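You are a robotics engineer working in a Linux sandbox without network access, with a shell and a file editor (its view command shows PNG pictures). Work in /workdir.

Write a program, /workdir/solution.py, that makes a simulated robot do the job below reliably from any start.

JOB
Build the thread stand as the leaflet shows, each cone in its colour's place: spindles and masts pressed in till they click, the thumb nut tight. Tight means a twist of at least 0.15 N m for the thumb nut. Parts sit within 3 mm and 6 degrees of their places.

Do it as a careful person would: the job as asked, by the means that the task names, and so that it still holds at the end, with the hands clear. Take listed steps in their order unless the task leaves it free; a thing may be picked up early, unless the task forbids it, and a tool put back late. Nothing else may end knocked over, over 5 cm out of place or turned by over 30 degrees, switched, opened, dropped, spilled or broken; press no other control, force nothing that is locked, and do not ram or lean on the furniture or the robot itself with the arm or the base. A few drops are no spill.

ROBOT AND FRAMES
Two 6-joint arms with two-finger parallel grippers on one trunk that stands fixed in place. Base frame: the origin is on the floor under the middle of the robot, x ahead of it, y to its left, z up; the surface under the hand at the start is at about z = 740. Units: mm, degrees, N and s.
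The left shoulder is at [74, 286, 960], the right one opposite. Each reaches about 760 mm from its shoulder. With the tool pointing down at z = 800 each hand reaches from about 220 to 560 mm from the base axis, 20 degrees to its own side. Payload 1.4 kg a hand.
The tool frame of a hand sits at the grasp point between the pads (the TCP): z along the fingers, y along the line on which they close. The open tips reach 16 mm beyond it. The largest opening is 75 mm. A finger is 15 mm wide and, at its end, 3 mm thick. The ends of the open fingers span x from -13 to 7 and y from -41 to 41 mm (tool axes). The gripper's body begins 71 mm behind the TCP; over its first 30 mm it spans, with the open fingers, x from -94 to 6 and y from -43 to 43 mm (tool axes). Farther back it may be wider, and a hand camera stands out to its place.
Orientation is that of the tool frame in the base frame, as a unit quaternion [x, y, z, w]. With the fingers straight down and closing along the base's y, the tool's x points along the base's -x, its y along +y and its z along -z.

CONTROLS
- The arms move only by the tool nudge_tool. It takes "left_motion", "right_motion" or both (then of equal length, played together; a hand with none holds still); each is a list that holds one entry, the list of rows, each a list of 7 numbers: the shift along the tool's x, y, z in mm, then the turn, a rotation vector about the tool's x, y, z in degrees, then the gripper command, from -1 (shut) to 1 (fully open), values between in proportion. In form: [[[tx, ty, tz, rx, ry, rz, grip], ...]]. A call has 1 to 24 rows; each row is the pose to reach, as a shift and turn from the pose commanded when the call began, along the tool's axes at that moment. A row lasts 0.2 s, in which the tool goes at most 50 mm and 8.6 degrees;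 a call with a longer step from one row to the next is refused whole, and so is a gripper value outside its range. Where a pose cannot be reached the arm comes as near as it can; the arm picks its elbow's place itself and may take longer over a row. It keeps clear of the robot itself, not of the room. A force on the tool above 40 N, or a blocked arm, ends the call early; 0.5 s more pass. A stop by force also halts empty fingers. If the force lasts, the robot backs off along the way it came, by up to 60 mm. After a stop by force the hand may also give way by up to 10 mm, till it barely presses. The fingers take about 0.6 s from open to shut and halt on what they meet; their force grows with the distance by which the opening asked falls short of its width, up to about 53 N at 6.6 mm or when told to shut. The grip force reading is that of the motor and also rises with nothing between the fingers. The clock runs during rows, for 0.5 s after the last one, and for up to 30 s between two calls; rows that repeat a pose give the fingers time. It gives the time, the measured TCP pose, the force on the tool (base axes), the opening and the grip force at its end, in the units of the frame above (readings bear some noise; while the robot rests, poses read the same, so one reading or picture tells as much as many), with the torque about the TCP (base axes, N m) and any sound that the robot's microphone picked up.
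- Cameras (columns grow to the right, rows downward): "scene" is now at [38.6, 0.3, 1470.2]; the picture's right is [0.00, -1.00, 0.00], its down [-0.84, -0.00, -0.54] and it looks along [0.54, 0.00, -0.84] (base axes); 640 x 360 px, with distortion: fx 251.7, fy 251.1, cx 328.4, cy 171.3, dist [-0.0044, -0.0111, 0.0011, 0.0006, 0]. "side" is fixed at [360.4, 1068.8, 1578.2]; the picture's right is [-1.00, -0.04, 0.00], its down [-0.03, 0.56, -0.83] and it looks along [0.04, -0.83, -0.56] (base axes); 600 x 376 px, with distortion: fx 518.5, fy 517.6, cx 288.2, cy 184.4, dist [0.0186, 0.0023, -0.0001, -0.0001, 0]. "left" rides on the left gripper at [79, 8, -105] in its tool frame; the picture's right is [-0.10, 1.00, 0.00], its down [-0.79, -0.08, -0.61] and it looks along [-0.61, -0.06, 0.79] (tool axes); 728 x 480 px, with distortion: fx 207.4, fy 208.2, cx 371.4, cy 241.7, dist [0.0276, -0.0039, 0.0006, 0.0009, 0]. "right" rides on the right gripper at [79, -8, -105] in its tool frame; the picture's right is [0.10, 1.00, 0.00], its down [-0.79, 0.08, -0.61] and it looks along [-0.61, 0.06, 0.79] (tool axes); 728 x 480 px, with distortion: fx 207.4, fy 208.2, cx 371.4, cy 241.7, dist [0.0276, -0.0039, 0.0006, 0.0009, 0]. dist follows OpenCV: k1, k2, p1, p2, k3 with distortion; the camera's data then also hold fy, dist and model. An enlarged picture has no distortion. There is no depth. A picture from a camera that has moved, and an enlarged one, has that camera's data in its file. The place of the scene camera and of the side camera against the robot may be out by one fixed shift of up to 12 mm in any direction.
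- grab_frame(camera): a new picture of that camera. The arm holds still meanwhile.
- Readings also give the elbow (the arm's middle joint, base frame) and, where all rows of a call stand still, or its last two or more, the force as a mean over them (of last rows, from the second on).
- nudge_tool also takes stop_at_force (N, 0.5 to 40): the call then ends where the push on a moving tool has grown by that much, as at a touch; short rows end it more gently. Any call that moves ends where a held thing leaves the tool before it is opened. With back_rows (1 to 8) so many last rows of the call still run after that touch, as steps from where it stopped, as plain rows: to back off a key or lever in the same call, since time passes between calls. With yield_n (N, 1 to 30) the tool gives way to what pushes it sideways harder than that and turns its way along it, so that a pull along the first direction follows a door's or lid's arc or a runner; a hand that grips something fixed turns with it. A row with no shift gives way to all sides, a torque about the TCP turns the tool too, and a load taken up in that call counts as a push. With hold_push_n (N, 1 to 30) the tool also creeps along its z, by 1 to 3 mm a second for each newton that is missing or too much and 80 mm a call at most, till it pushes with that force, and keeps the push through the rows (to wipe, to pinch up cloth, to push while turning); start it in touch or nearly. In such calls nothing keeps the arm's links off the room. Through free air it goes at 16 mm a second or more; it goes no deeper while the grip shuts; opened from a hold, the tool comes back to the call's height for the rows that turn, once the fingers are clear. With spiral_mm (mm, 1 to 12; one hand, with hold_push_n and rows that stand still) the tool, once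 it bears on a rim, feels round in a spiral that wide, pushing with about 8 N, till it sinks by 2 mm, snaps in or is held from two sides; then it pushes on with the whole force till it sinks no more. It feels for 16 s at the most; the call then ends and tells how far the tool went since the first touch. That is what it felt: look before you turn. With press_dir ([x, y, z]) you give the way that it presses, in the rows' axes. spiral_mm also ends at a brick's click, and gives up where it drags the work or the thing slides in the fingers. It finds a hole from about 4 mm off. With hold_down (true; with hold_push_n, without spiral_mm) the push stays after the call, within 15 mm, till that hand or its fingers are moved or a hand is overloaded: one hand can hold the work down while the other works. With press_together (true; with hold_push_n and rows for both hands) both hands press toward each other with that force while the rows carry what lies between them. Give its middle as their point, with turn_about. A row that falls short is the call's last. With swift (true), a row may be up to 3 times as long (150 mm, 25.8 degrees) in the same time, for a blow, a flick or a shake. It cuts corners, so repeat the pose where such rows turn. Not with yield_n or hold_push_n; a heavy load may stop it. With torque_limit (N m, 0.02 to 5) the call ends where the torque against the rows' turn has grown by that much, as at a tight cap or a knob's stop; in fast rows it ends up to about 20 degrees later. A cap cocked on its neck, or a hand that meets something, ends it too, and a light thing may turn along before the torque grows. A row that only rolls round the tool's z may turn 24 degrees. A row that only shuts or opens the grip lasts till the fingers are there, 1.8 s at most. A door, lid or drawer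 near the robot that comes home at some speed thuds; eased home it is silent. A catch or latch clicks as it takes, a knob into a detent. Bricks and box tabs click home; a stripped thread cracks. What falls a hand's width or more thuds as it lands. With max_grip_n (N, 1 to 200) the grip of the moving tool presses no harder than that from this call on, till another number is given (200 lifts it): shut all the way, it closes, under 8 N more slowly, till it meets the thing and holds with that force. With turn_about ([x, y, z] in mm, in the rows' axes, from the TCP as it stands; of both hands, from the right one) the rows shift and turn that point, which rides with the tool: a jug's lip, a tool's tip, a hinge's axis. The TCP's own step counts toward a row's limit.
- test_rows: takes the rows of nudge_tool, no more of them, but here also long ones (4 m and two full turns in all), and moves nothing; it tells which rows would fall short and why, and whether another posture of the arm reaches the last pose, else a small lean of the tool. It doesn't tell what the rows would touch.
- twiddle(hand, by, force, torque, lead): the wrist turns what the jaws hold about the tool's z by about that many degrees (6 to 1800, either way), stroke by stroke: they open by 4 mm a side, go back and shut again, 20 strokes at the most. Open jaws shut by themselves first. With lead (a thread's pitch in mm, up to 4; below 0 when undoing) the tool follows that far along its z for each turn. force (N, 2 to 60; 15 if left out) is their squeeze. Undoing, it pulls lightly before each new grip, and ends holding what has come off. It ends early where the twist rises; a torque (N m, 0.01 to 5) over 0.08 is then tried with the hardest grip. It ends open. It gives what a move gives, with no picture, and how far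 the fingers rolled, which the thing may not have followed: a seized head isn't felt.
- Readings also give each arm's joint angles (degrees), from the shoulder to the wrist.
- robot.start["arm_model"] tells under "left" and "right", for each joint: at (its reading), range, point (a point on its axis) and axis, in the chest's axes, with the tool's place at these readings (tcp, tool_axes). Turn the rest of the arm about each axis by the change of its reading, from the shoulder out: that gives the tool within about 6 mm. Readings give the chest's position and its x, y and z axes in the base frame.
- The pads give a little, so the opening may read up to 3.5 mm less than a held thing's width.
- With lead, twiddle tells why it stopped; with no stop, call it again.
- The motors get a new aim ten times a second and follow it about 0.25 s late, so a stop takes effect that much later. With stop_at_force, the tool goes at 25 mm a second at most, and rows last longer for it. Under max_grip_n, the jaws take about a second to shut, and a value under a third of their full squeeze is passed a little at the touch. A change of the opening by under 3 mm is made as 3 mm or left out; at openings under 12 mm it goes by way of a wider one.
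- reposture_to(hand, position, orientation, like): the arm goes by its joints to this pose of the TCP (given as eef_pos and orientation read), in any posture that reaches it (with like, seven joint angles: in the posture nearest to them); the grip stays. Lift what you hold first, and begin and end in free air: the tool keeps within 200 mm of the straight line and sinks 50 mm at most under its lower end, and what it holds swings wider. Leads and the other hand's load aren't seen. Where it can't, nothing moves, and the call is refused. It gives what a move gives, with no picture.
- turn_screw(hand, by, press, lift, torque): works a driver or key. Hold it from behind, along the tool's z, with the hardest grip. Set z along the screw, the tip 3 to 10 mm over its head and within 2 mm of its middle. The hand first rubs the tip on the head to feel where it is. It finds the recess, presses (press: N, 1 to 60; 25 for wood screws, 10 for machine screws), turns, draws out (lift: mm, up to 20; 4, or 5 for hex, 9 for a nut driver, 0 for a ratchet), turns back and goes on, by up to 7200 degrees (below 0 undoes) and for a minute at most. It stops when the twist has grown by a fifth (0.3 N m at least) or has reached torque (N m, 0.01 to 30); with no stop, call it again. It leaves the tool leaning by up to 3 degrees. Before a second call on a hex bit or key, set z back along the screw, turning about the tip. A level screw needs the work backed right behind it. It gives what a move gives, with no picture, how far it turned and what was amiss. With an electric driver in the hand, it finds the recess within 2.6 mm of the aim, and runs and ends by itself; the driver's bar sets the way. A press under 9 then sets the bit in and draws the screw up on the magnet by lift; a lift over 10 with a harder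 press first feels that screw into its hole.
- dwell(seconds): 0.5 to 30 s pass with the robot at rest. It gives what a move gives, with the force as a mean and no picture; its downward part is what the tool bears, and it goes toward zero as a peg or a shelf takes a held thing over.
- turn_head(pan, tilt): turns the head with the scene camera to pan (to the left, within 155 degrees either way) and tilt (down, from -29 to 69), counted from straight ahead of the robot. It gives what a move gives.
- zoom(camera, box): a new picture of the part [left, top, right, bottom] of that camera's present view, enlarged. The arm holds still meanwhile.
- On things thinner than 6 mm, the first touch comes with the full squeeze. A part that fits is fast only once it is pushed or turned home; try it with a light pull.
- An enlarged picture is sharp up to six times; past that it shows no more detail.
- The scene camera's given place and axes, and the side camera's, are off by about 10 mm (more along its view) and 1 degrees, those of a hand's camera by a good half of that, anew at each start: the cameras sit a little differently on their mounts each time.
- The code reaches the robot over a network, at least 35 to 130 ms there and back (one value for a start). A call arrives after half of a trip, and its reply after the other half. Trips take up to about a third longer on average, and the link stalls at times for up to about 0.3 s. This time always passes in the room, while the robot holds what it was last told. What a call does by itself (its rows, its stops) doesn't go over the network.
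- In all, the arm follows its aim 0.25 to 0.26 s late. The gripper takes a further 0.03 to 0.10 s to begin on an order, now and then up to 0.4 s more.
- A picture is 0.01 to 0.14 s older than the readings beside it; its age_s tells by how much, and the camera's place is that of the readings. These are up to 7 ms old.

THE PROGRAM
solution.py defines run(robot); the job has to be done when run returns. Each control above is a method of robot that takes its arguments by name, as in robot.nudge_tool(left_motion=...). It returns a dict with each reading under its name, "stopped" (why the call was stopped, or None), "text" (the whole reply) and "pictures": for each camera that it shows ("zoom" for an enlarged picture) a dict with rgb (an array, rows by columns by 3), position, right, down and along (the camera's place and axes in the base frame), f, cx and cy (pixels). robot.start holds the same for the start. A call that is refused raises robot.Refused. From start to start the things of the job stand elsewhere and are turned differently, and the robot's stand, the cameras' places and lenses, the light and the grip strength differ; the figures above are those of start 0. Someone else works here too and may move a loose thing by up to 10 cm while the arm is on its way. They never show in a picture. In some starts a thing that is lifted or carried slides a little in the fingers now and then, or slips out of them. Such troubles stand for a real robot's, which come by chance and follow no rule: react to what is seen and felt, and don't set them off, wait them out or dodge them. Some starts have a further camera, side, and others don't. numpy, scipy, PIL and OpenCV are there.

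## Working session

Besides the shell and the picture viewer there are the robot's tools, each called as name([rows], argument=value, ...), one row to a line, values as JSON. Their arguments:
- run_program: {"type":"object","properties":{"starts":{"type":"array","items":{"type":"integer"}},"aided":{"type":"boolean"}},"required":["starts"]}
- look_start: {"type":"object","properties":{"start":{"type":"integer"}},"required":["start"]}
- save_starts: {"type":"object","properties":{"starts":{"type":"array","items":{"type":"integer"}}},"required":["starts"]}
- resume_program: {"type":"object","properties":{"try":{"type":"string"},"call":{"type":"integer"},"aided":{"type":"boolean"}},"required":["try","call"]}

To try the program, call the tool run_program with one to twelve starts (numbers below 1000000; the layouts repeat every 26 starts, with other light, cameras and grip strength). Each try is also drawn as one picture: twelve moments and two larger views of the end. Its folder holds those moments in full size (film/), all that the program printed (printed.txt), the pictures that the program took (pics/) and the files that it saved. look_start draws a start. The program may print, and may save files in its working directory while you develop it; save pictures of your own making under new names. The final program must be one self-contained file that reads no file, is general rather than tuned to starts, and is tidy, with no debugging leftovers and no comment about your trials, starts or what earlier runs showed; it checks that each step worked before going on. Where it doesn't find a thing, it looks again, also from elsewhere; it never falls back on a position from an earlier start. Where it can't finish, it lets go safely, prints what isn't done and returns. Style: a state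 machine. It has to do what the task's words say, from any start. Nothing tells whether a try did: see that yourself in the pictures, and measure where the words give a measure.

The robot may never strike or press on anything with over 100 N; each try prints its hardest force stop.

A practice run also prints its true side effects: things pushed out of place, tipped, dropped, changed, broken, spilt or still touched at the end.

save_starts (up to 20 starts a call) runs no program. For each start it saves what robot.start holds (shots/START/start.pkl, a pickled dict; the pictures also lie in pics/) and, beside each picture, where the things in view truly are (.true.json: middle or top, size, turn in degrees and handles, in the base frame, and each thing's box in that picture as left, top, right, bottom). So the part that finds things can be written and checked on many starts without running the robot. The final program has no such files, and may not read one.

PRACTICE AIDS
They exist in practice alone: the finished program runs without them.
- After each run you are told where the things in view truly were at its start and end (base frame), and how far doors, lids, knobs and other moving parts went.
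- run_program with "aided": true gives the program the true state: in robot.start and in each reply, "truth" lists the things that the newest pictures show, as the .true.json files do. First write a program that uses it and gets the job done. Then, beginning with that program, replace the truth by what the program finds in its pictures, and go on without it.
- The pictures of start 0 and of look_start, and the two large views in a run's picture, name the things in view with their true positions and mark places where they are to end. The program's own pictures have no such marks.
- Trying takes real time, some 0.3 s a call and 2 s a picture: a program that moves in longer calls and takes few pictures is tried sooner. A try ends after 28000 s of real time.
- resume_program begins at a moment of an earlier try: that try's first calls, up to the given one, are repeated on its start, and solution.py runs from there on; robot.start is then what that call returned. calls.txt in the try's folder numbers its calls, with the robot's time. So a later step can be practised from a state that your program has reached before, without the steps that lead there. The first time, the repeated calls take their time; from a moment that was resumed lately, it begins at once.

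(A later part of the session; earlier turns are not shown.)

```bash
cd /workdir && cat src/45_robot.py src/50_world.py
```

```text
# ---------------------------------------------------------------- the robot

OPEN = 75.0


def finger_balls():
    """Centres and radii of balls that fill a finger whose inner face is y = 0."""
    balls = []
    for z, back, thick in ((14.4, -6, 2.4), (10, -9, 3), (5, -13.5, 4), (0, -18, 5), (-6, -23.5, 6), (-13, -30, 7),
                           (-21, -37, 10), (-30, -45, 14), (-41, -56, 19), (-56, -70, 24)):
        r = thick / 2
        count = int(np.ceil((6.3 - back - thick) / max(thick, 5))) + 1
        balls += [(x, r, z, r) for x in np.linspace(back + r, 6.3 - r, count)]
    return np.array(balls)


def palm_balls():
    x, y, z = grid(np.linspace(-89, 1, 8), np.linspace(-38, 38, 7), (-72, -84, -96))
    shell = (z == -72) | (x == 1) | (np.abs(y) == 38)
    motor = [(-44, 0, z, 34) for z in (-120, -150, -180)]
    stick = [(x, 0, -112, 8) for x in (15, 30, 45, 60)]
    return np.vstack([np.c_[x, y, z, np.full(len(x), 6.0)][shell], motor, stick])


FINGER_BALLS, PALM_BALLS = finger_balls(), palm_balls()


class Link:
    """Passes calls to the robot and its readings on to the arms."""

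    def __init__(self, robot):
        self.robot = robot
        self.reading = robot.start
        self.heard = []
        self.arms = [Arm(self, 'left', 1), Arm(self, 'right', -1)]

    def call(self, control, **arguments):
        try:
            reply = getattr(self.robot, control)(**arguments)
        except self.robot.Refused as refusal:
            raise Setback(f'{control} was refused: {refusal}') from None
        dev_call(self, control, arguments, reply)  #DEV
        self.heard += [line for line in reply['text'].splitlines() if line.startswith('heard')]
        if 'left_eef_pos' in reply:
            self.reading = reply
            for arm in self.arms:
                arm.update()
        return reply


class Camera:
    def __init__(self, link, name, eye):
        self.link, self.name, self.eye = link, name, eye
        self.field = View(link.robot.start['pictures'][name], eye)

    def whole(self):
        return View(self.link.call('grab_frame', camera=self.name)['pictures'][self.name], self.eye)

    def zoom(self, middle, half):
        middle = np.clip(middle, half, self.field.size - half)
        box = [float(v) for v in (*(middle - half), *(middle + half))]
        return self.link.call('zoom', camera=self.name, box=box)['pictures']['zoom']

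    def window(self, points, border):
        """The corners of the picture's part that holds these points and so many millimetres round them."""
        uv, depth = self.field.project(points)
        border = border * self.field.f[0] / max(depth.min(), 50)
        return np.clip([uv.min(0) - border, uv.max(0) + border], 0, self.field.size)

    def closeup(self, points, border=0.0):
        low, high = self.window(points, border)
        share = np.clip(((high - low) / self.field.size).max(), 1 / 6, 1)
        return self.whole() if share > 0.84 else View(self.zoom((low + high) / 2, self.field.size / 2 * share), self.eye)

    def mosaic(self, points, focal=1300.0):
        """One sharp picture of all these points, put together from enlarged ones."""
        low, high = self.window(points, 0)
        power = focal / self.field.f[0]
        half = self.field.size / power / 2
        counts = np.ceil((high - low) / (2 * half - 4)).astype(int)
        centre = (self.field.c - low - 2) * power
        size = tuple(int(v) for v in (high - low - 4) * power)
        total = np.zeros((size[1], size[0], 4), np.float32)
        for middle in np.transpose(grid(*[np.linspace(a, b, n) for a, b, n in zip(low + half, high - half, counts)])):
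            tile = View(self.zoom(middle, half), self.eye)
            fade = np.outer(*[np.minimum(np.arange(n) + 1, n - np.arange(n)).clip(0, 40) for n in tile.size[::-1]])
            scale = focal / tile.f[0]
            place = np.c_[np.eye(2) * scale, centre + PIXEL_ORIGIN - scale * tile.c]
            total += cv2.warpAffine(np.float32(np.dstack([tile.rgb * fade[..., None], fade])), place, size)
        rgb = np.uint8(total[..., :3] / np.maximum(total[..., 3:], 1e-3) + 0.5)
        return View(dict(rgb=rgb, f=focal, cx=centre[0], cy=centre[1]), self.eye)


class Arm:
    """One arm: its readings, its true pose as far as known, and its motions."""

    def __init__(self, link, name, side):
        self.link, self.name, self.side = link, name, side
        self.q = self.joints()
        mount = inv(self.read_pose()) @ camera_pose(link.reading['pictures'][name])
        self.model = Calibration(side, mount, self.q)
        self.order = self.q.copy()
        self.adrift = True
        self.droop = np.zeros(6)
        self.rubbing = np.zeros(6)
        self.grip = 1.0
        self.load = None
        self.eye = Body('lens', np.eye(4))
        self.tool = Body('palm', np.eye(4), self.eye)
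        self.fingers = [Body(kind, np.eye(4), self.tool) for kind in ('finger', 'thumb')]
        self.camera = Camera(link, name, self.eye)
        self.update()

    def read(self, what):
        return np.array(self.link.reading[f'{self.name}_{what}'], float)

    def read_pose(self):
        return frame(Rotation.from_quat(self.read('orientation')).as_matrix(), self.read('eef_pos'))

    def joints(self):
        """The joint angles, made finer by the other readings."""
        q = self.read('joint angles')[[0, 1, 3, 4, 5, 6]]
        tool, points, _ = skeleton(self.side, q)
        elbow = jacobian(self.side, q, points[2])[:3] * (1, 1, 0, 0, 0, 0)
        J = np.vstack([np.eye(6), jacobian(self.side, q, tool[:3, 3]), elbow])
        misfit = np.r_[np.zeros(6), change(tool, self.read_pose()), self.read('elbow') - points[2]]
        noise = np.repeat([0.03, 0.1, 0.05, 0.1], [6, 3, 3, 3])
        return q + np.linalg.lstsq(J / noise[:, None], misfit / noise, rcond=None)[0]

    def update(self):
        self.q = self.joints()
        self.gap = float(self.read('finger_gap'))
        self.eye.pose = self.model.camera(self.q)
        self.tool.local = inv(self.model.mount())
        for finger, side in zip(self.fingers, (1, -1)):
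            finger.local = shift(y=side * self.gap / 2)

    def torques(self):
        """The joints' torques against the outside, in N m."""
        J = jacobian(self.side, self.q, self.read('eef_pos'))
        return -(J[:3].T @ self.read('ft_force') * 0.18 / np.pi + J[3:].T @ self.read('torque'))

    @property
    def bodies(self):
        return [self.eye, self.tool, *self.fingers]

    def limbs(self):
        """The arm's links as bodies."""
        points = skeleton(self.side, self.q)[1]
        cube = np.array(list(itertools.product((-38, 38), repeat=3)))
        return [Body('limb', np.eye(4), shape=Shape().solid(np.vstack([a + cube, b + cube])))
                for a, b in zip(points[1:4], points[2:5])]

    def hand_balls(self, gap):
        """Balls (centre and radius, tool axes) that fill the hand at this opening."""
        finger = FINGER_BALLS + (0, gap / 2, 0, 0)
        lens = np.r_[apply(self.model.mount(), (0, 0, -8)), 19]
        return np.vstack([finger, finger * (1, -1, 1, 1), PALM_BALLS, lens])

    def balls(self, q, gap, carried=None):
        """World balls of arm, hand and load (points in tool axes) for each of the postures q."""
        hand = self.hand_balls(gap)
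        if carried is not None:
            hand = np.vstack([hand, np.c_[carried, np.zeros(len(carried))]])
        joints = skeleton(self.side, q)[1]
        limb = [joints[:, k] + (joints[:, k + 1] - joints[:, k]) * t
                for k, count in ((2, 6), (3, 2)) for t in np.linspace(0, 1, count)]
        centres = np.concatenate([apply(self.model.tool(q), hand[:, :3]), np.stack(limb, 1)], 1)
        return centres, np.r_[hand[:, 3], np.full(len(limb), 42.0)]

    def play(self, orders, **options):
        """Sends joint orders, one for each row; steps too long for a row are divided."""
        orders = np.vstack([self.order, orders])
        tools = forward(self.side, orders)
        steps = change(tools[:-1], tools[1:])
        parts = np.maximum(norm(steps[:, :3], axis=1) / 42, norm(steps[:, 3:], axis=1) / 7.8).astype(int) + 1
        orders = np.vstack([np.linspace(a, b, n + 1)[1:] for a, b, n in zip(orders, orders[1:], parts)])
        for first in range(0, len(orders), 24):
            rows = orders[first:first + 24]
            steps = inv(forward(self.side, self.order)) @ forward(self.side, rows)
            steps = np.c_[steps[:, :3, 3], rotvec(steps[:, :3, :3]), np.full(len(rows), self.grip)]
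            reply = self.link.call('nudge_tool', **{f'{self.name}_motion': [steps.tolist()]}, **options)
            self.order = rows[-1].copy()
            if reply['stopped'] or 'out of reach' in reply['text']:
                self.order = self.q + self.droop
                self.adrift = True
                raise Setback(f'the {self.name} arm was stopped: {reply["stopped"] or "out of reach"}')

    def anchor(self):
        """In free air, makes sure that the robot's commanded pose is the one that the rows count from."""
        self.order = np.clip(self.q, LOWEST, HIGHEST)
        pose = forward(self.side, self.order)
        self.link.call('reposture_to', hand=self.name, position=pose[:3, 3].tolist(),
                       orientation=Rotation.from_matrix(pose[:3, :3]).as_quat().tolist(),
                       like=np.insert(self.order, 2, 0).tolist())
        self.droop = np.zeros(6)
        self.adrift = False

    def paced(self, waypoints, pace):
        """Postures along the waypoints, a row apart at this pace (mm a row), with a gentle start and end."""
        dense = [waypoints[:1]]
        for a, b in zip(waypoints, waypoints[1:]):
            dense.append(np.linspace(a, b, int(np.abs(b - a).max()) + 2)[1:])
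        dense = np.vstack(dense)
        tools = forward(self.side, dense)
        step = change(tools[:-1], tools[1:])
        effort = np.max([norm(step[:, :3], axis=1), 5.2 * norm(step[:, 3:], axis=1),
                         4.5 * np.abs(np.diff(dense, axis=0)).max(1)], axis=0)
        way = np.r_[0, np.cumsum(effort + 1e-9)] / pace
        count = int(way[-1]) + 3
        stride = np.minimum(1, np.minimum(np.arange(1, count + 1), np.arange(count, 0, -1)) / 2)
        marks = np.cumsum(stride) / stride.sum() * way[-1]
        return np.stack([np.interp(marks, way, column) for column in dense.T], 1)

    def drive(self, path, strain=0.0):
        """Goes through these postures, a row each, making up for the joints' droop and friction."""
        if slack(path).min() < -3:
            raise Setback(f'the {self.name} arm cannot reach')
        lags = []
        for step in np.diff(np.vstack([self.q, path]), axis=0):
            self.rubbing = np.clip(self.rubbing + step / 0.15, -1, 1)
            lags.append(FRICTION_LAG * self.rubbing)
        orders = path + self.droop + np.array(lags) + strain
        self.play(np.vstack([orders, orders[-1:]]))

    def follow(self, waypoints, pace=38.0, free=True):
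        """Goes along the waypoints; in free air, what it falls short by is learnt as droop."""
        start = self.q
        self.drive(self.paced(np.vstack([start, waypoints]), pace))
        if free:
            trust = np.clip(0.4 + np.abs(waypoints[-1] - start).max() / 40, 0, 0.8)
            J = jacobian(self.side, self.q, self.tool.at) * np.repeat([1, 3], 3)[:, None]
            short = np.linalg.solve(J.T @ J + 0.4 * np.eye(6), J.T @ J @ (waypoints[-1] - self.q))
            self.droop = self.droop + trust * short
            self.droop /= max(1.0, np.abs(self.droop).max() / 1.5)

    def line(self, pose, start=None):
        """Postures that take the tool straight to this pose."""
        start = self.tool.pose if start is None else start
        d = change(start, pose)
        return self.model.solve(between(start, pose, int(max(norm(d[:3]) / 8, norm(d[3:]) / 3)) + 1))

    def glide(self, pose, pace=12.0, free=True):
        path = self.line(pose)
        if slack(path).min() < -3:
            raise Setback(f'the {self.name} arm cannot reach')
        self.follow(path, pace, free)

    def miss(self, pose, point):
        """How far a point that rides with the tool is from where this tool pose would put it."""
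        return apply(pose @ inv(self.tool.pose), point) - point

    def settle(self, pose, point=None, within=1.0, tries=4):
        """Corrects the tool's pose till the point, as it rides with the tool, is near enough to its place."""
        local = np.zeros(3) if point is None else apply(inv(self.tool.pose), point)
        for _ in range(tries):
            if norm(self.miss(pose, apply(self.tool.pose, local)) * (1, 1, 0.6)) < within:
                return True
            self.glide(pose)
        return norm(self.miss(pose, apply(self.tool.pose, local)) * (1, 1, 0.6)) < within

    def open(self, width=OPEN):
        self.grip = float(np.clip(2 * width / OPEN - 1, -1, 1))
        self.play(np.array([self.order] * 2))

    def shut(self, force):
        self.grip = -1.0
        self.play(np.array([self.order] * 3), max_grip_n=force)

    def strain(self, q, force, point, torque=(0, 0, 0)):
        """How far the orders must lie beyond posture q for the joints' springs to put this load on the work."""
        J = jacobian(self.side, q, point)
        return (np.asarray(force, float) @ J[:3] * 0.18 / np.pi + np.asarray(torque, float) @ J[3:]) / STIFFNESS

    def lean(self, q, force, point, torque=(0, 0, 0)):
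        """From posture q, loads the work with a force (N, at the point) and a torque (N m)."""
        orders = self.paced(np.array([self.order, q + self.droop + self.strain(q, force, point, torque)]), 10.0)
        self.play(np.vstack([orders, orders[-1:]]))
# ---------------------------------------------------------------- the scene as far as it is known

BASE_PLAY = spread((1.0, 1.0, 0.02), (0.01, 0.01, 0.4))
PART_PLAY = spread((1.0, 1.0, 0.5), (0.7, 0.7, 1.0))


class World:
    def __init__(self, link):
        self.link = link
        self.arms = link.arms
        self.room = [Body('table', shift(z=TABLE_TOP)), Body('trunk', np.eye(4))]
        self.mat = self.base = None
        self.fixtures = []
        self.parts = []
        self.clutter = []
        self.dice = np.random.default_rng(0)

    def other(self, arm):
        return self.arms[arm is self.arms[0]]

    def things(self):
        return [b for b in (self.mat, self.base, *self.fixtures, *self.parts, *self.clutter) if b]

    def scenery(self, eye):
        """What may hide something from this eye."""
        bodies = self.things()
        for arm in self.arms:
            bodies += [b for b in arm.bodies if b is not eye]
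            if arm.eye is not eye:
                bodies += arm.limbs()
        return bodies

    def obstacles(self, arm, but=()):
        other = self.other(arm)
        bodies = [*self.room, *self.things(), *other.bodies, *other.limbs()]
        return [b for b in bodies if b not in but and not b.rides(arm.eye)]

    def fitted(self):
        return [p for p in self.parts if p.parent is self.base]

    def fit(self, views, bodies, free):
        pairs = [(v, b) for v in views for b in bodies]
        return Fit(pairs, free, self.scenery)

    def locate(self, views, play=BASE_PLAY):
        """Finds the hand cameras that took these views, and the base, by the landmarks in them."""
        arms = [a for a in self.arms if any(v.eye is a.eye for v in views)]
        slopes = [a.model.expect(a.q) for a in arms]
        for arm in arms:
            arm.update()
        free = {a.eye: a.model.doubt(H) for a, H in zip(arms, slopes)}
        loose = {p: p.local for p in self.fitted() if not KINDS[p.kind].snaps and any(v.faces(p) for v in views)}
        fit = self.fit(views, [self.mat, self.base, *self.fixtures, *self.fitted()],
                       {**free, self.base: play, **dict.fromkeys(loose, PART_PLAY)})
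        fit.search(movers=len(free) + 1).refine()
        support, count = fit.support()
        dev_fit('locate', fit)  #DEV
        good = support > 0.45 and count > 20
        if good:
            for arm, H in zip(arms, slopes):
                arm.model.learn(H, *fit.outcome(arm.eye))
        else:
            fit.move(-fit.offset)
        for part, local in loose.items():
            part.local = local
        for arm in arms:
            arm.update()
        return good

    def gauge(self, views, part, doubt, least=0.5):
        """Corrects a part's pose by these views; tells how well they show it, or zero if not well enough."""
        before, found = part.local, []
        for phase in (0, 11, 22, -11) if part.kind == 'holder' else (0,):
            part.local = before @ spin(phase)
            fit = self.fit(views, [part], {part: doubt}).search().refine()
            support, count = fit.support()
            found.append((support * (count >= 12), part.local))
        support, pose = max(found, key=lambda entry: entry[0])
        part.local = pose  #DEV
        dev_fit(part.kind, fit)  #DEV
        part.local = pose if support >= least else before
        return support if support >= least else 0.0

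    def off_mat(self, points):
        """How far points lie beyond the mat's nearest edge, and the way out over that edge."""
        local = apply(inv(self.mat.pose), points)[..., :2]
        beyond = np.abs(local) - MAT_HALF
        outward = np.sign(local) * (beyond == beyond.max(-1, keepdims=True))
        return beyond.max(-1), outward @ self.mat.pose[:3, :2].T

    def grounded(self, shape, pose):
        """The pose, raised or lowered till the shape rests on the mat or the table."""
        points = apply(pose, np.vstack([shape.tips, shape.beads]))
        floor = np.where(self.off_mat(points)[0] < -1, MAT_TOP, TABLE_TOP)
        return moved(pose, EZ * (floor - points[:, 2]).max())

    def find_fingers(self, arm):
        """Finds the hand camera's place on the hand by the open fingers."""
        tips = apply(arm.tool.pose, [(x, y, z) for y in (-42, 42) for x, z in ((6, 16), (-30, -15), (6, -30))])
        view = arm.camera.closeup(tips, 12)
        H = np.eye(len(arm.model.values))[Calibration.MOUNT]
        view.eye = Body('lens', arm.model.mount())
        fingers = [Body(f.kind, f.local) for f in arm.fingers]
        fit = Fit([(view, f) for f in fingers], {view.eye: arm.model.doubt(H)}).search().refine()
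        dev_fit('fingers', fit)  #DEV
        if fit.support()[0] < 0.5:
            return False
        arm.model.learn(H, *fit.outcome(view.eye))
        arm.update()
        return True

    def room_at(self, arm, q, gap=None, carried=None, but=()):
        """The arm's clearance in each of the postures q."""
        if carried is None and arm.load:
            carried = apply(inv(arm.tool.pose) @ arm.load.pose, arm.load.shape.beads)
        return clearance(*arm.balls(np.atleast_2d(q), arm.gap if gap is None else gap, carried),
                         self.obstacles(arm, but))

    def route(self, arm, goal, margin=14.0):
        """Waypoints that lead to the goal posture clear of everything, or None."""
        ends = np.array([arm.q, goal])
        spare = np.minimum(self.room_at(arm, ends) - 1.5, margin)

        def passable(a, b):
            path = np.linspace(a, b, int(np.abs(b - a).max() / 1.5) + 2)
            near = norm(path[:, None] - ends, axis=2)
            return (self.room_at(arm, path) > np.minimum((spare + 0.6 * near).min(1), margin)).all()

        if passable(*ends):
            return ends[1:]
        share = np.clip(self.dice.uniform(-0.5, 1.5, (90, 1)), 0, 1)
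        detour = self.dice.uniform((-12, -50, -25, -25, -20, -20), (12, 0, 40, 25, 20, 20), (90, 6))
        vias = ends[0] + share * (ends[1] - ends[0]) + detour * self.dice.uniform(0.15, 1, (90, 1))
        vias = vias[slack(vias) > 2]
        nodes = np.vstack([ends, vias[self.room_at(arm, vias) > margin + 5]])
        cost = norm((nodes[:, None] - nodes) * (1, 1, 1, 0.6, 0.5, 0.3), axis=2) + 10
        cost[0, 1] = cost[1, 0] = np.inf
        proven = set()
        for _ in range(150):
            length, before = dijkstra(cost, indices=1, return_predecessors=True)
            if not np.isfinite(length[0]):
                break
            chain = [0]
            while chain[-1] != 1:
                chain.append(before[chain[-1]])
            for leg in zip(chain, chain[1:]):
                if leg not in proven and not passable(*nodes[list(leg)]):
                    cost[leg] = cost[leg[::-1]] = np.inf
                    break
                proven.add(leg)
            else:
                return nodes[chain[1:]]
        return None

    def travel(self, arm, goal):
        waypoints = self.route(arm, goal) if slack(goal) > -3 else None
        if waypoints is None:
            raise Setback(f'no free way for the {arm.name} arm')
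        arm.follow(waypoints, 26.0 if arm.load else 38.0)
        if arm.adrift:
            arm.anchor()
            arm.follow([goal])

    def make_way(self, arm, tools):
        """Parks the other arm if it is too near to these tool poses."""
        other = self.other(arm)
        q = arm.model.solve(np.array(tools))
        if slack(q).min() < -3:
            raise Setback(f'the {arm.name} arm cannot reach')
        if clearance(*arm.balls(q, OPEN), [*other.bodies, *other.limbs()]).min() < 25 or self.route(arm, q[0]) is None:
            self.park(other)

    def park(self, arm):
        self.travel(arm, inverse(arm.side, frame(aimed(40 * arm.side, 65), (270, 500 * arm.side, 1030))))

    def lookouts(self, arm, points, across=None, count=2500):
        """Postures from which the arm's camera sees the points, the best first; if asked, from across a direction."""
        centre, draw = points.mean(0), self.dice.uniform
        towards = bearing(centre - ROOT * (1, arm.side, 1)) + draw(-85, 85, count)
        dip, distance = draw(5, 55, count), draw(140, 300, count)
        R = aimed(towards + draw(-35, 35, count), draw(15, 85, count), draw(-45, 45, count) * draw(0, 2, count))
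        eyes = centre - aimed(towards, dip)[:, :, 2] * distance[:, None]
        q = np.vstack([arm.q, arm.model.solve(frame(R, eyes - R @ arm.model.mount()[:3, 3]))])
        q = q[(slack(q) > 4) | (np.arange(len(q)) == 0)]
        cameras = arm.model.camera(q)
        local = apply(inv(cameras), points)
        framed = (np.abs(local[..., :2]) < local[..., 2:] * (1.3, 0.9)).all((1, 2))
        sight = centre - cameras[:, :3, 3]
        cost = norm(sight, axis=1) / 150 + np.sqrt(norm(q - arm.q, axis=1)) / 12 + angle(sight, cameras[:, :3, 2]) / 60
        if across is not None:
            cost += 4 * (unit(sight) @ unit(across)) ** 2 + 2 * unit(sight)[:, 2] ** 2
        others = [b for b in self.scenery(arm.eye) if not b.rides(arm.eye)]
        own = [b for b in self.scenery(arm.eye) if b.rides(arm.eye)]
        for k in np.flatnonzero(framed)[np.argsort(cost[framed])][:250]:
            back = arm.eye.pose @ inv(cameras[k])
            lost = hidden(cameras[k, :3, 3], points, others, -0.3) | hidden(arm.eye.at, apply(back, points), own, 4)
            if lost.mean() < 0.26 and self.room_at(arm, q[k])[0] > 24:
                yield q[k]

    def watch(self, arm, points, across=None):
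        """Takes the arm to a lookout on the points; tells whether there is one."""
        for q in itertools.islice(self.lookouts(arm, points, across), 3):
            if np.array_equal(q, arm.q):
                return True
            if self.route(arm, q) is not None:
                self.travel(arm, q)
                return True
        return False
```

```bash
cd /workdir && cat src/55_plan.py src/57_survey.py
```

```text
# ---------------------------------------------------------------- choosing grips

def lying(foot_radius, top_radius, length):
    """The pose of a tapered part on its side."""
    slope = np.degrees(np.arctan2(foot_radius - top_radius, length))
    return frame(about(1, 90 + slope), (0, 0, foot_radius * np.cos(np.radians(slope))))


def capsized(height):
    return frame(about(1, 180), (0, 0, height))


class Kind:
    """How parts of one kind are held, how they may rest, and how they go into their places.

    A hold is a point on the part, the bearing from which the fingers come, the part's width there,
    the point between the fingers that meets it, and a price.
    """

    def __init__(self, name, turn, holds, pitch, force, rests, lead, within, free=99.0, near=3.5, drop=0.0, snaps=False):
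        self.name = name
        self.spins = spin(np.arange(0, 360, turn))
        self.round = turn < 90
        self.holds, self.pitch, self.force, self.rests = holds, pitch, force, rests
        self.lead, self.within, self.free, self.near = lead, within, free, near
        self.drop, self.snaps = drop, snaps

    def grips(self):
        """Tool poses in the part's axes, their widths and their prices."""
        part, found = [Body(self.name, np.eye(4))], []
        for point, azimuth, width, pad, price in self.holds:
            pitch = self.pitch + np.arange(-180, 180, 7.5)
            R = aimed(azimuth, pitch)
            tools = frame(R, np.subtract(point, R @ np.array(pad, float)))
            finger = FINGER_BALLS + (0, width / 2 + 7, 0, 0)
            balls = np.vstack([finger, finger * (1, -1, 1, 1), PALM_BALLS, (84, 0, -111, 28)])
            free = clearance(apply(tools, balls[:, :3]), balls[:, 3], part) > 1
            prices = price + np.minimum(((pitch - self.pitch) / 22) ** 2, 5)
            found += [(t, width, p) for t, p in zip(tools[free], prices[free])]
        return tuple(np.array(x) for x in zip(*found))


FLAT = np.eye(4)
DEEP, MIDWAY, TIP = (-2, 0, 2), (0, 0, 7), (2, 0, 11)
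GUIDE_HOLDS = [(point, azimuth + way, width, pad, price) for way in (0, 180) for point, azimuth, width, pad, price in (
    ((0, 0, 11), 0, 23.5, MIDWAY, 0), ((-30, 0, 8), 0, 15.2, TIP, 1.5),
    ((-SOCKET_X, -30, 8), 90, 18, TIP, 4), ((-SOCKET_X, 30, 8), 90, 18, TIP, 4))]
KINDS = {kind.name: kind for kind in (
    Kind('spindle', 10, [((0, 0, 52), 0, 8, DEEP, 0), ((0, 0, 52), 0, 8, (3, 0, 13), 3)],
         pitch=50, force=200, rests=[frame(about(1, 92), (0, 0, 7.3))], lead=14, within=1.1, snaps=True),
    Kind('dish', 10, [((0, 0, 8.5), 0, 58, TIP, 0), ((-7, 0, 8.5), 0, 57, TIP, 4)],
         pitch=45, force=20, rests=[FLAT, capsized(11)], lead=86, within=2.0, free=2.5, near=1.0),
    Kind('holder', 11.25, [((0, 0, 32), 0, 29, DEEP, 0), ((0, 0, 30), 0, 28, MIDWAY, 1.5)],
         pitch=45, force=40, rests=[FLAT, lying(15.9, 12.6, 40), capsized(45)], lead=83, within=1.5, drop=24),
    Kind('cone', 10, [((0, 0, 72), 0, 44, DEEP, 0), ((0, 0, 55), 0, 47, DEEP, 1), ((0, 0, 86), 0, 42, MIDWAY, 2)],
         pitch=40, force=25, rests=[FLAT, lying(27.9, 19.6, 96)], lead=83, within=2.5, free=0, drop=6),
    Kind('black mast', 90, [((0, 0, 118), 0, 18, DEEP, 0), ((0, 0, 122), 0, 18, MIDWAY, 1), ((0, 0, 80), 0, 18, TIP, 3)],
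         pitch=42, force=200, rests=[frame(about(1, 90), (0, 0, 9))], lead=22.5, within=1.0, snaps=True),
    Kind('silver mast', 90, [((0, 0, 55), 0, 16, DEEP, 0), ((0, 0, 80), 0, 16, DEEP, 1), ((0, 0, 65), 0, 16, TIP, 3)],
         pitch=42, force=200, rests=[frame(about(1, 90), (0, 0, 8))], lead=22.5, within=1.0, snaps=True),
    Kind('guide', 360, GUIDE_HOLDS,
         pitch=45, force=40, rests=[FLAT, frame(about(1, 184), (0, 0, 15.8))], lead=37, within=1.0),
    Kind('collar', 10, [((0, 0, 5.5), 0, 22, TIP, 0), ((0, 0, 6), 0, 22, (3, 0, 13), 2)],
         pitch=45, force=25, rests=[FLAT, lying(11, 11, 8)], lead=21.5, within=0.7, near=5, drop=6),
    Kind('nut', 10, [((0, 0, 10.5), 0, 25, (1, 0, 9), 0)],
         pitch=45, force=25, rests=[FLAT, lying(12.3, 12.3, 14), capsized(14.2)], lead=13, within=0.7),
)}


def opening(width):
    return min(OPEN, width + 22)


class Reach:
    """One checked way to hold a part at a site: by which arm and grip, and from where the hand comes."""

    def __init__(self, arm, grip, width, tool, standoff, drop, price):
        self.arm, self.grip, self.width, self.tool = arm, grip, width, tool
        self.standoff, self.drop, self.price = standoff, drop, price


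class Site:
    """A pose of a part, and the price of each way (arm and grip) to hold it there.

    The part leaves or enters the site straight along its axis by `lift`, or else straight up.
    """

    def __init__(self, world, part, pose, lift=0.0, drop=0.0):
        self.world, self.part, self.pose, self.drop = world, part, pose, drop
        self.rise = pose[:3, 2] * (lift + 10) if lift else EZ * 20
        kind = KINDS[part.kind]
        self.grips, self.widths, prices = kind.grips
        self.tools = pose @ kind.spins @ self.grips[:, None]
        self.prices = np.concatenate([self.estimate(arm) + prices[:, None] / 2 for arm in world.arms])
        self.price = self.prices.min(1)
        self.reaches = {}

    def estimate(self, arm):
        tools = self.tools
        outward = unit((self.pose[:3, 3] - ROOT * (1, arm.side, 1)) * (1, 1, 0))
        likely = ((tools[..., 2, 2] < 0.05) & (np.abs(tools[..., 2, 1]) < 0.62) & (tools[..., :3, 2] @ outward > -0.6)
                  & (apply(tools, arm.model.mount()[:3, 3])[..., 2] > TABLE_TOP + 12))
        prices = np.full(tools.shape[:2], np.inf)
        if likely.any():
            q = arm.model.solve(np.stack([tools[likely], moved(tools[likely], self.rise)]))
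            room = slack(q).min(0)
            price = (8 / (np.maximum(room, 0) + 2) + ((q[0, :, 4] - 90) / 60) ** 2 + (q[0, :, 5] / 130) ** 2
                     + (tools[likely][:, 2, 1] / 0.4) ** 2)
            prices[likely] = np.where(room > 0, price, np.inf)
        return prices

    def check(self, way):
        """Looks for a free approach for this way of holding, and settles its price."""
        arm, grip = self.world.arms[way // len(self.grips)], way % len(self.grips)
        spins = [k for k in np.argsort(self.prices[way]) if np.isfinite(self.prices[way, k])][:14]
        best = None
        for k in spins:
            if best and self.prices[way, k] >= best.price:
                break
            reach = self.approach(arm, grip, self.tools[grip, k], self.prices[way, k])
            if reach and (not best or reach.price < best.price):
                best = reach
        self.reaches[way] = best
        self.price[way] = best.price if best else np.inf

    def approach(self, arm, grip, tool, price):
        width, other = self.widths[grip], self.world.other(arm)
        rest = [b for b in self.world.obstacles(arm, [self.part]) if b.kind != 'limb' and not b.rides(other.eye)]
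        floors = [b for b in rest if b.kind in ('table', 'mat', 'base')]
        rest = [b for b in rest if b not in floors]

        def room(tools, gap, extra=()):
            q = arm.model.solve(np.array(tools))
            if slack(q).min() < 0:
                return -1.0
            balls = arm.balls(q, gap)
            if clearance(*balls, floors).min() < 0.4:
                return -1.0
            return clearance(*balls, [*rest, *extra]).min()

        for drop in np.arange(0, self.drop + 1, 3):
            low = moved(tool, unit(self.rise) * drop)
            gap = min(room([low], opening(width)), room([moved(tool, self.rise * t) for t in (0.5, 1)], width))
            if gap > 1.5:
                break
        else:
            return None
        itself = [Body(self.part.kind, self.pose)]
        for standoff in (-45 * tool[:3, 2], 40 * unit(EZ - tool[:3, 2]), 40 * EZ, -45 * unit(tool[:3, 2] * (1, 1, 0))):
            way_in = room([moved(low, standoff * t) for t in (0.25, 0.5, 0.75, 1)], opening(width), itself)
            if way_in > 1.5:
                return Reach(arm, self.grips[grip], width, tool, standoff, drop, price + 6 / min(gap, way_in) + drop / 8)
        return None


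def cheapest_chain(sites):
    """The ways and sites that take a part from the first site to the second; None if there are none."""
    count = len(sites)
    for _ in range(900):
        prices = np.array([site.price for site in sites]) + 4
        graph = np.full((count + prices.shape[1],) * 2, np.inf)
        graph[:count, count:], graph[count:, :count] = prices, prices.T
        length, after = dijkstra(graph, indices=1, return_predecessors=True)
        if not np.isfinite(length[0]):
            return None
        chain = [0]
        while chain[-1] != 1:
            chain.append(after[chain[-1]])
        links = [(sites[min(pair)], max(pair) - count) for pair in zip(chain, chain[1:])]
        unchecked = [(site, way) for site, way in links if way not in site.reaches]
        if not unchecked:
            return [(site, site.reaches[way]) for site, way in links]
        for site, way in unchecked:
            site.check(way)
    return None


def spare_sites(world, part, count=60):
    """Free places within easy reach where the part could be put down for a new grip."""
    kind, draw = KINDS[part.kind], world.dice.uniform
    others = [b for b in world.things() if b not in (part, world.mat)]
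    front = world.mat.at[0] - MAT_HALF[0]
    poses = []
    for rest in kind.rests[:2]:
        spots = np.c_[draw(front + 25, 620, 700), draw(-560, 560, 700), np.full(700, MAT_TOP)]
        tried = frame(about(2, draw(0, 360, 700)), spots) @ frame(p=-apply(rest, part.shape.ball[0]) * (1, 1, 0)) @ rest
        beads = apply(tried, part.shape.beads)
        beyond = (np.abs(apply(inv(world.mat.pose), beads)[..., :2]) - MAT_HALF).max(2)
        tried[beyond.min(1) > 0, 2, 3] -= MAT_TOP - TABLE_TOP
        flat = ((beyond.max(1) < -5) | (beyond.min(1) > 12)) & (beads[..., 0].min(1) > front + 5)
        room = clearance(beads, 0.0, others, 60.0)
        distance = norm(np.abs(spots[:, :2]) - ROOT[:2], axis=1)
        order = np.argsort(np.abs(distance - 380) / 4 - room + draw(0, 25, 700))
        share = 10 if kind.round and rest is FLAT else count
        poses += [tried[k] for k in order if flat[k] and room[k] > 14][:share]
    return [Site(world, part, pose) for pose in poses]


def plan(world, part, seat):
    """The part's next move: how to take it, and where and how to put it."""
    kind = KINDS[part.kind]
    sites = [Site(world, part, part.pose, part.sunk), Site(world, part, seat, kind.lead, kind.drop)]
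    chain = cheapest_chain(sites)
    if not chain or chain[0][1].price + chain[1][1].price > 13:
        chain = cheapest_chain(sites + spare_sites(world, part))
    return chain
# ---------------------------------------------------------------- searching pictures for things

# A colour is a line in (red less green, blue less green, lightness), counted from the mat's tone, and its width.
COLOURS = {
    'green': ((-0.25, -0.3, -0.4), (-0.58, -0.46, -0.4), (0.12, 0.12, 0.8)),
    'navy': ((0.08, 0.17, -0.3), (0.0, 0.48, -0.3), (0.08, 0.08, 0.8)),
    'pink': ((0.3, 0.18, 0.2), (0.9, 0.46, -0.1), (0.11, 0.09, 0.8)),
    'yellow': ((0.1, -0.42, 0.2), (0.28, -0.95, -0.2), (0.1, 0.1, 0.8)),
    'brass': ((0.22, -0.55, -0.8), (0.34, -0.95, -0.3), (0.11, 0.13, 0.8)),
    'glare': ((0.07, -0.1, 0.5), (0.12, -0.6, 0.3), (0.06, 0.06, 0.12)),
    'red': ((0.75, -0.1, -0.4), (1.15, -0.2, -0.4), (0.14, 0.12, 0.8)),
    'wood': ((0.15, -0.22, 0.3), (0.25, -0.33, -0.3), (0.05, 0.06, 0.4)),
    'white': ((0.12, -0.11, -0.35), (0.1, -0.08, 0.5), (0.04, 0.05, 0.2)),
    'grey': ((0.09, -0.05, -0.7), (0.11, -0.08, 0.3), (0.035, 0.045, 0.3)),
    'slate': ((0.09, -0.02, -0.9), (0.1, -0.02, -0.1), (0.035, 0.04, 0.3)),
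    'black': ((0.08, -0.04, -1.2), (0.12, -0.09, -0.6), (0.05, 0.06, 0.2)),
}
PAINT = {'base': ['black'], 'leaflet': ['white'], 'spindle block': ['wood'], 'mast block': ['wood'],
         'spindle': ['grey'], 'dish': ['green'], 'holder': ['white'], 'navy cone': ['navy'], 'pink cone': ['pink'],
         'yellow cone': ['yellow'], 'black mast': ['black'], 'silver mast': ['grey'], 'guide': ['red'],
         'collar': ['slate'], 'nut': ['brass', 'glare']}
BLOCKS = {'spindle': ('spindle block', 3.8), 'black mast': ('mast block', 3.0), 'silver mast': ('mast block', 3.0)}
CELL = 2.0
PLAN = np.dstack(np.meshgrid(np.arange(270, 1300, CELL), np.arange(-760, 860, CELL), [MAT_TOP], indexing='ij'))
WORKPLACE = (PLAN[..., 0] < 920) & (np.abs(PLAN[..., 1]) < 740)
EYE_DOUBT = spread(14, 1.5)


def blurred(image, mm):
    return cv2.GaussianBlur(np.float32(image), (0, 0), mm / CELL)


def likeness(tint, colour):
    """From 0 to 1: how near each tint is to the colour."""
    a, b, width = np.float32(COLOURS[colour])
    way, off = (b - a) / width, (tint - a) / width
    off -= np.clip(off @ way / (way @ way), 0, 1)[..., None] * way
    return np.exp(-((off ** 2).sum(-1) / 3) ** 2)


def find_mat(view):
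    """Finds the pale blue mat, and by its outline the true pose of the camera."""
    blue = view.tone[..., 2] - view.tone[..., 0]
    mask = cv2.morphologyEx(np.uint8(blue > np.percentile(blue, 93) - 0.2), cv2.MORPH_OPEN, np.ones((9, 9)))
    plan = view.sample(np.float32(mask), view.project(PLAN[::4, ::4])[0]) * view.covers(PLAN[::4, ::4])
    offsets = np.dstack(np.meshgrid(*[np.arange(-60, 61) * 4 * CELL] * 2, indexing='ij'))
    found = []
    for turn in range(-30, 31, 2):
        beyond = (np.abs(offsets @ about(2, turn)[:2, :2]) - MAT_HALF).max(2)
        match = cv2.filter2D(plan, -1, np.float32(2 * (beyond < 0) - (beyond < 30)), borderType=cv2.BORDER_CONSTANT)
        found.append((match.max(), shift(*PLAN[::4, ::4].reshape(-1, 3)[match.argmax()]) @ spin(turn)))
    mat = Body('mat', max(found, key=lambda entry: entry[0])[1])
    sketch = copy.copy(view)
    sketch.tone = cv2.GaussianBlur(np.float32(np.dstack([mask] * 3)), (0, 0), 0.8)
    fit = Fit([(sketch, mat)], {view.eye: EYE_DOUBT, mat: spread((15, 15, 0), (0, 0, 1.5))})
    fit.search().refine((12, 8, 5, 3, 2)).pairs = [(view, mat)]
    if fit.refine((2, 1.5, 1)).support()[0] < 0.55:
        raise Setback('the mat was not found')
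    return mat


class Scan:
    """A view laid out on the table's plan, where things are sought by colour and proven by their edges."""

    def __init__(self, world, view):
        self.world, self.view = world, view
        self.tone = view.sample(view.tone, view.project(PLAN)[0])
        self.seen = view.covers(PLAN)
        self.on_mat = world.off_mat(PLAN)[0]
        bare = self.open_ground() & (self.on_mat < -8)
        if bare.sum() < 300:
            raise Setback('too little of the mat is in view')
        mixing = np.float32([[1, 0, 1 / 3], [-1, -1, 1 / 3], [0, 1, 1 / 3]])
        self.tint = (self.tone - np.median(self.tone[bare], axis=0)) @ mixing
        self.sharp = (norm(np.dstack(np.gradient(self.tone, axis=(0, 1))), axis=2) > 0.13) & (np.abs(self.on_mat) > 4)

    def cast(self, points):
        """The cells (column, row) of the plan before which these points appear."""
        eye = self.view.eye.at
        ground = eye + (points - eye) * (eye[2] - MAT_TOP) / np.maximum(eye[2] - points[..., 2:], 20)
        return ((ground - PLAN[0, 0]) / CELL)[..., 1::-1]

    def draw(self, canvas, shape, pose, corner=(0, 0)):
        for corners in shape.corners:
            cells = np.clip(self.cast(apply(pose, corners)) - corner, -3000, 3000)
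            cv2.fillConvexPoly(canvas, cv2.convexHull(np.int32(cells * 16)), 1, shift=4)
        return canvas

    def open_ground(self, but=()):
        """The cells that are in view and that nothing known hides."""
        known = np.zeros(self.seen.shape, np.uint8)
        for body in self.world.scenery(self.view.eye):
            if body.kind not in ('mat', 'clutter') and body not in but and self.view.faces(body):
                self.draw(known, body.shape, body.pose)
        return self.seen & (cv2.dilate(known, np.ones((3, 3))) == 0)

    def evidence(self, name, but=()):
        """For each cell: 1 if it has this thing's colour, -1 if not, 0 if it cannot be seen."""
        return (2 * np.max([likeness(self.tint, colour) for colour in PAINT[name]], axis=0) - 1) * self.open_ground(but)

    def spots(self, evidence, size, count):
        """The middles of sharply outlined patches of about this size that have the colour, the clearest first."""
        colour = np.maximum(evidence, 0) * (np.abs(self.on_mat) > 2.5)
        score = (blurred(colour, size / 2) - 0.8 * blurred(colour, min(size * 1.5, 120))) * WORKPLACE
        score *= np.minimum(blurred(self.sharp * (evidence != 0), size / 2) * size / 3, 1)
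        peaks = (score == cv2.dilate(score, np.ones((int(size / CELL) * 2 + 1,) * 2))) & (score > 0.04)
        return PLAN[peaks][np.argsort(-score[peaks])][:count]

    def placed(self, shape, R, spot):
        """The pose, turned by R and resting on the ground, in which the shape's middle appears before the spot."""
        ray = spot - self.view.eye.at
        height = (MAT_TOP + TABLE_TOP) / 2 + R[2] @ shape.ball[0] - (shape.tips @ R[2]).min()
        for _ in range(2):
            middle = spot + ray * (height - spot[2]) / ray[2]
            pose = self.world.grounded(shape, frame(R, middle - R @ shape.ball[0]))
            height = apply(pose, shape.ball[0])[2]
        return moved(pose, (spot + ray * (height - spot[2]) / ray[2] - middle) * (1, 1, 0))

    def match(self, evidence, shape, pose, play):
        """How well the shape's silhouette fits the evidence at best within so many millimetres, and the shift to there."""
        cells = self.cast(apply(pose, shape.tips))
        low, high, play = np.int32(cells.min(0)) - 4, np.int32(cells.max(0)) + 6, int(play / CELL)
        if (high - low).max() > 600:
            return -1.0, np.zeros(3)
        inner = self.draw(np.zeros((high - low)[::-1], np.uint8), shape, pose, low)
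        band = cv2.dilate(inner, np.ones((7, 7))) - inner
        kernel = np.float32(inner / max(inner.sum(), 1) - 0.5 * band / max(band.sum(), 1))
        around = cv2.warpAffine(evidence, np.c_[np.eye(2), play - low], tuple(int(n) for n in high - low + 2 * play))
        _, best, _, cell = cv2.minMaxLoc(cv2.matchTemplate(around, kernel, cv2.TM_CCORR))
        return best / 1.5, np.array([cell[1] - play, cell[0] - play, 0]) * CELL

    def guesses(self, evidence, shape, turns, spot):
        """Poses near the spot, one for each of the orientations, with their fit to the evidence."""
        found = []
        for R in turns:
            fit, way = self.match(evidence, shape, self.placed(shape, R, spot), 0.7 * shape.ball[1])
            found.append((fit, self.placed(shape, R, spot + way)))
        return found

    def turns(self, part, spot):
        """The orientations in which the part may rest at the spot; at the mat's edge it may lean."""
        kind, radius = KINDS[part.kind], part.shape.ball[1]
        turns = [about(2, yaw) @ rest[:3, :3] for rest in kind.rests
                 for yaw in ([0] if kind.round and abs(rest[2, 2]) > 0.9 else range(0, 360, 12 if radius > 20 else 20))]
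        beyond, outward = self.world.off_mat(spot)
        if abs(beyond) < radius + 15:
            lean = np.cross(EZ, outward) * np.degrees(np.arctan2(6.5, radius))
            turns += [rotation(lean * k) @ R for R in turns if abs(R[2, 2]) > 0.9 for k in (1, 1.8)]
        return turns

    def prove(self, body, evidence, guesses, doubt, tries):
        """Gives the body the guessed pose that explains the most edges, made exact by them; tells how sure that is."""
        guesses = sorted(guesses, key=lambda guess: -guess[0] - 0.08 * (guess[1][2, 2] > 0.5))
        found = [(0.0, 0.0, body.pose)]
        for fit, body.pose in guesses[:tries]:
            if fit > max(0.2, guesses[0][0] - 0.15) and self.world.gauge([self.view], body, doubt(body), 0.35):
                edges = Trace(self.view, body, self.world.scenery(self.view.eye), 2.0).support(1.2)
                fit = self.match(evidence, body.shape, body.pose, CELL)[0]
                say('   ', body.kind, angle(body.axis, EZ).round(), round(fit, 2), edges.mean().round(2), len(edges), (edges - 0.35).sum().round())  #DEV
                if fit > 0.2 and len(edges) > 40:
                    found.append(((edges - 0.35).sum() * (fit + 0.5), edges.mean() + 0.4 * fit, body.pose))
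        _, score, body.pose = max(found, key=lambda entry: entry[0])
        return score

    def doubt(self, part):
        """How far a resting part may be from a guess."""
        if abs(self.world.off_mat(part.middle)[0]) > part.shape.ball[1] + 5:
            return spread((2.5, 2.5, 0.3), (0.7, 0.7, 5))
        ray = np.r_[unit(part.middle - self.view.eye.at), 0, 0, 0]
        return spread((2.5, 2.5, 1), (4, 4, 5)) + np.outer(ray, ray) * 4

    def parts(self, name, count):
        """Up to so many loose parts of this name that are not known yet, the surest first."""
        evidence, found = self.evidence(name), []
        size = np.sort(np.ptp(Part(name, FLAT).shape.tips, axis=0))[1] * 0.6 + 2
        for spot in self.spots(evidence, min(size, 30), count + 7):
            if sum(score > 0.95 for score, _ in found) >= count:
                break
            part = Part(name, FLAT)
            guesses = self.guesses(evidence, part.shape, self.turns(part, spot), spot)
            score = self.prove(part, evidence, guesses, self.doubt, 26 if size < 25 else 6)
            say('spot', name, spot, round(max(g[0] for g in guesses), 2), round(score, 2), part.at, angle(part.axis, EZ).round())  #DEV
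            part.score = score  #DEV
            twins = [entry for entry in found if norm(part.middle - entry[1].middle) < size]
            if score > max([0.65] + [twin[0] for twin in twins]):
                found = [entry for entry in found if entry not in twins] + [(score, part)]
        return [part for _, part in sorted(found, key=lambda entry: -entry[0])[:count]]

    def upright(self, kind, size, count, yaws):
        """Things of this kind that stand level, with their scores."""
        evidence, found = self.evidence(kind), []
        for spot in self.spots(evidence, size, count):
            body = Body(kind, FLAT)
            guesses = self.guesses(evidence, body.shape, about(2, yaws), spot)
            score = self.prove(body, evidence, guesses, lambda _: spread((3, 3, 0), (0, 0, 4)), 6)
            say('spot', kind, spot, round(max(g[0] for g in guesses), 2), round(score, 2), body.at, bearing(body.pose[:3, 0]).round())  #DEV
            found.append((score, body))
        return sorted(found, key=lambda entry: -entry[0])

    def stocked(self):
        """The blocks, and the spindles and masts that stand in them."""
        found = []
        for kind in ('spindle block', 'mast block'):
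            for _, block in self.upright(kind, 16, 9, np.arange(-45, 45, 15)):
                for name in [name for name, (stand, _) in BLOCKS.items() if stand == kind]:
                    part = Part(name, shift(z=BLOCKS[name][1]), KINDS[name].lead)
                    part.parent = stand = Body(kind, block.pose)
                    fit = Fit([(self.view, stand), (self.view, part)], {stand: spread((2, 2, 0), (0, 0, 3))},
                              lambda _: [stand, part]).search().refine()
                    part.attach(None)
                    found.append((min(fit.support(part)[0], fit.support(stand)[0] + 0.1), stand, part))
        chosen = []
        for score, stand, part in sorted(found, key=lambda entry: -entry[0]):
            if score > 0.5 and all(norm(stand.at - other.at) > 25 for other, _ in chosen):
                say('stocked', part.name, round(score, 2), stand.at, bearing(stand.pose[:3, 0]).round())  #DEV
                chosen.append((stand, part))
        return chosen
```

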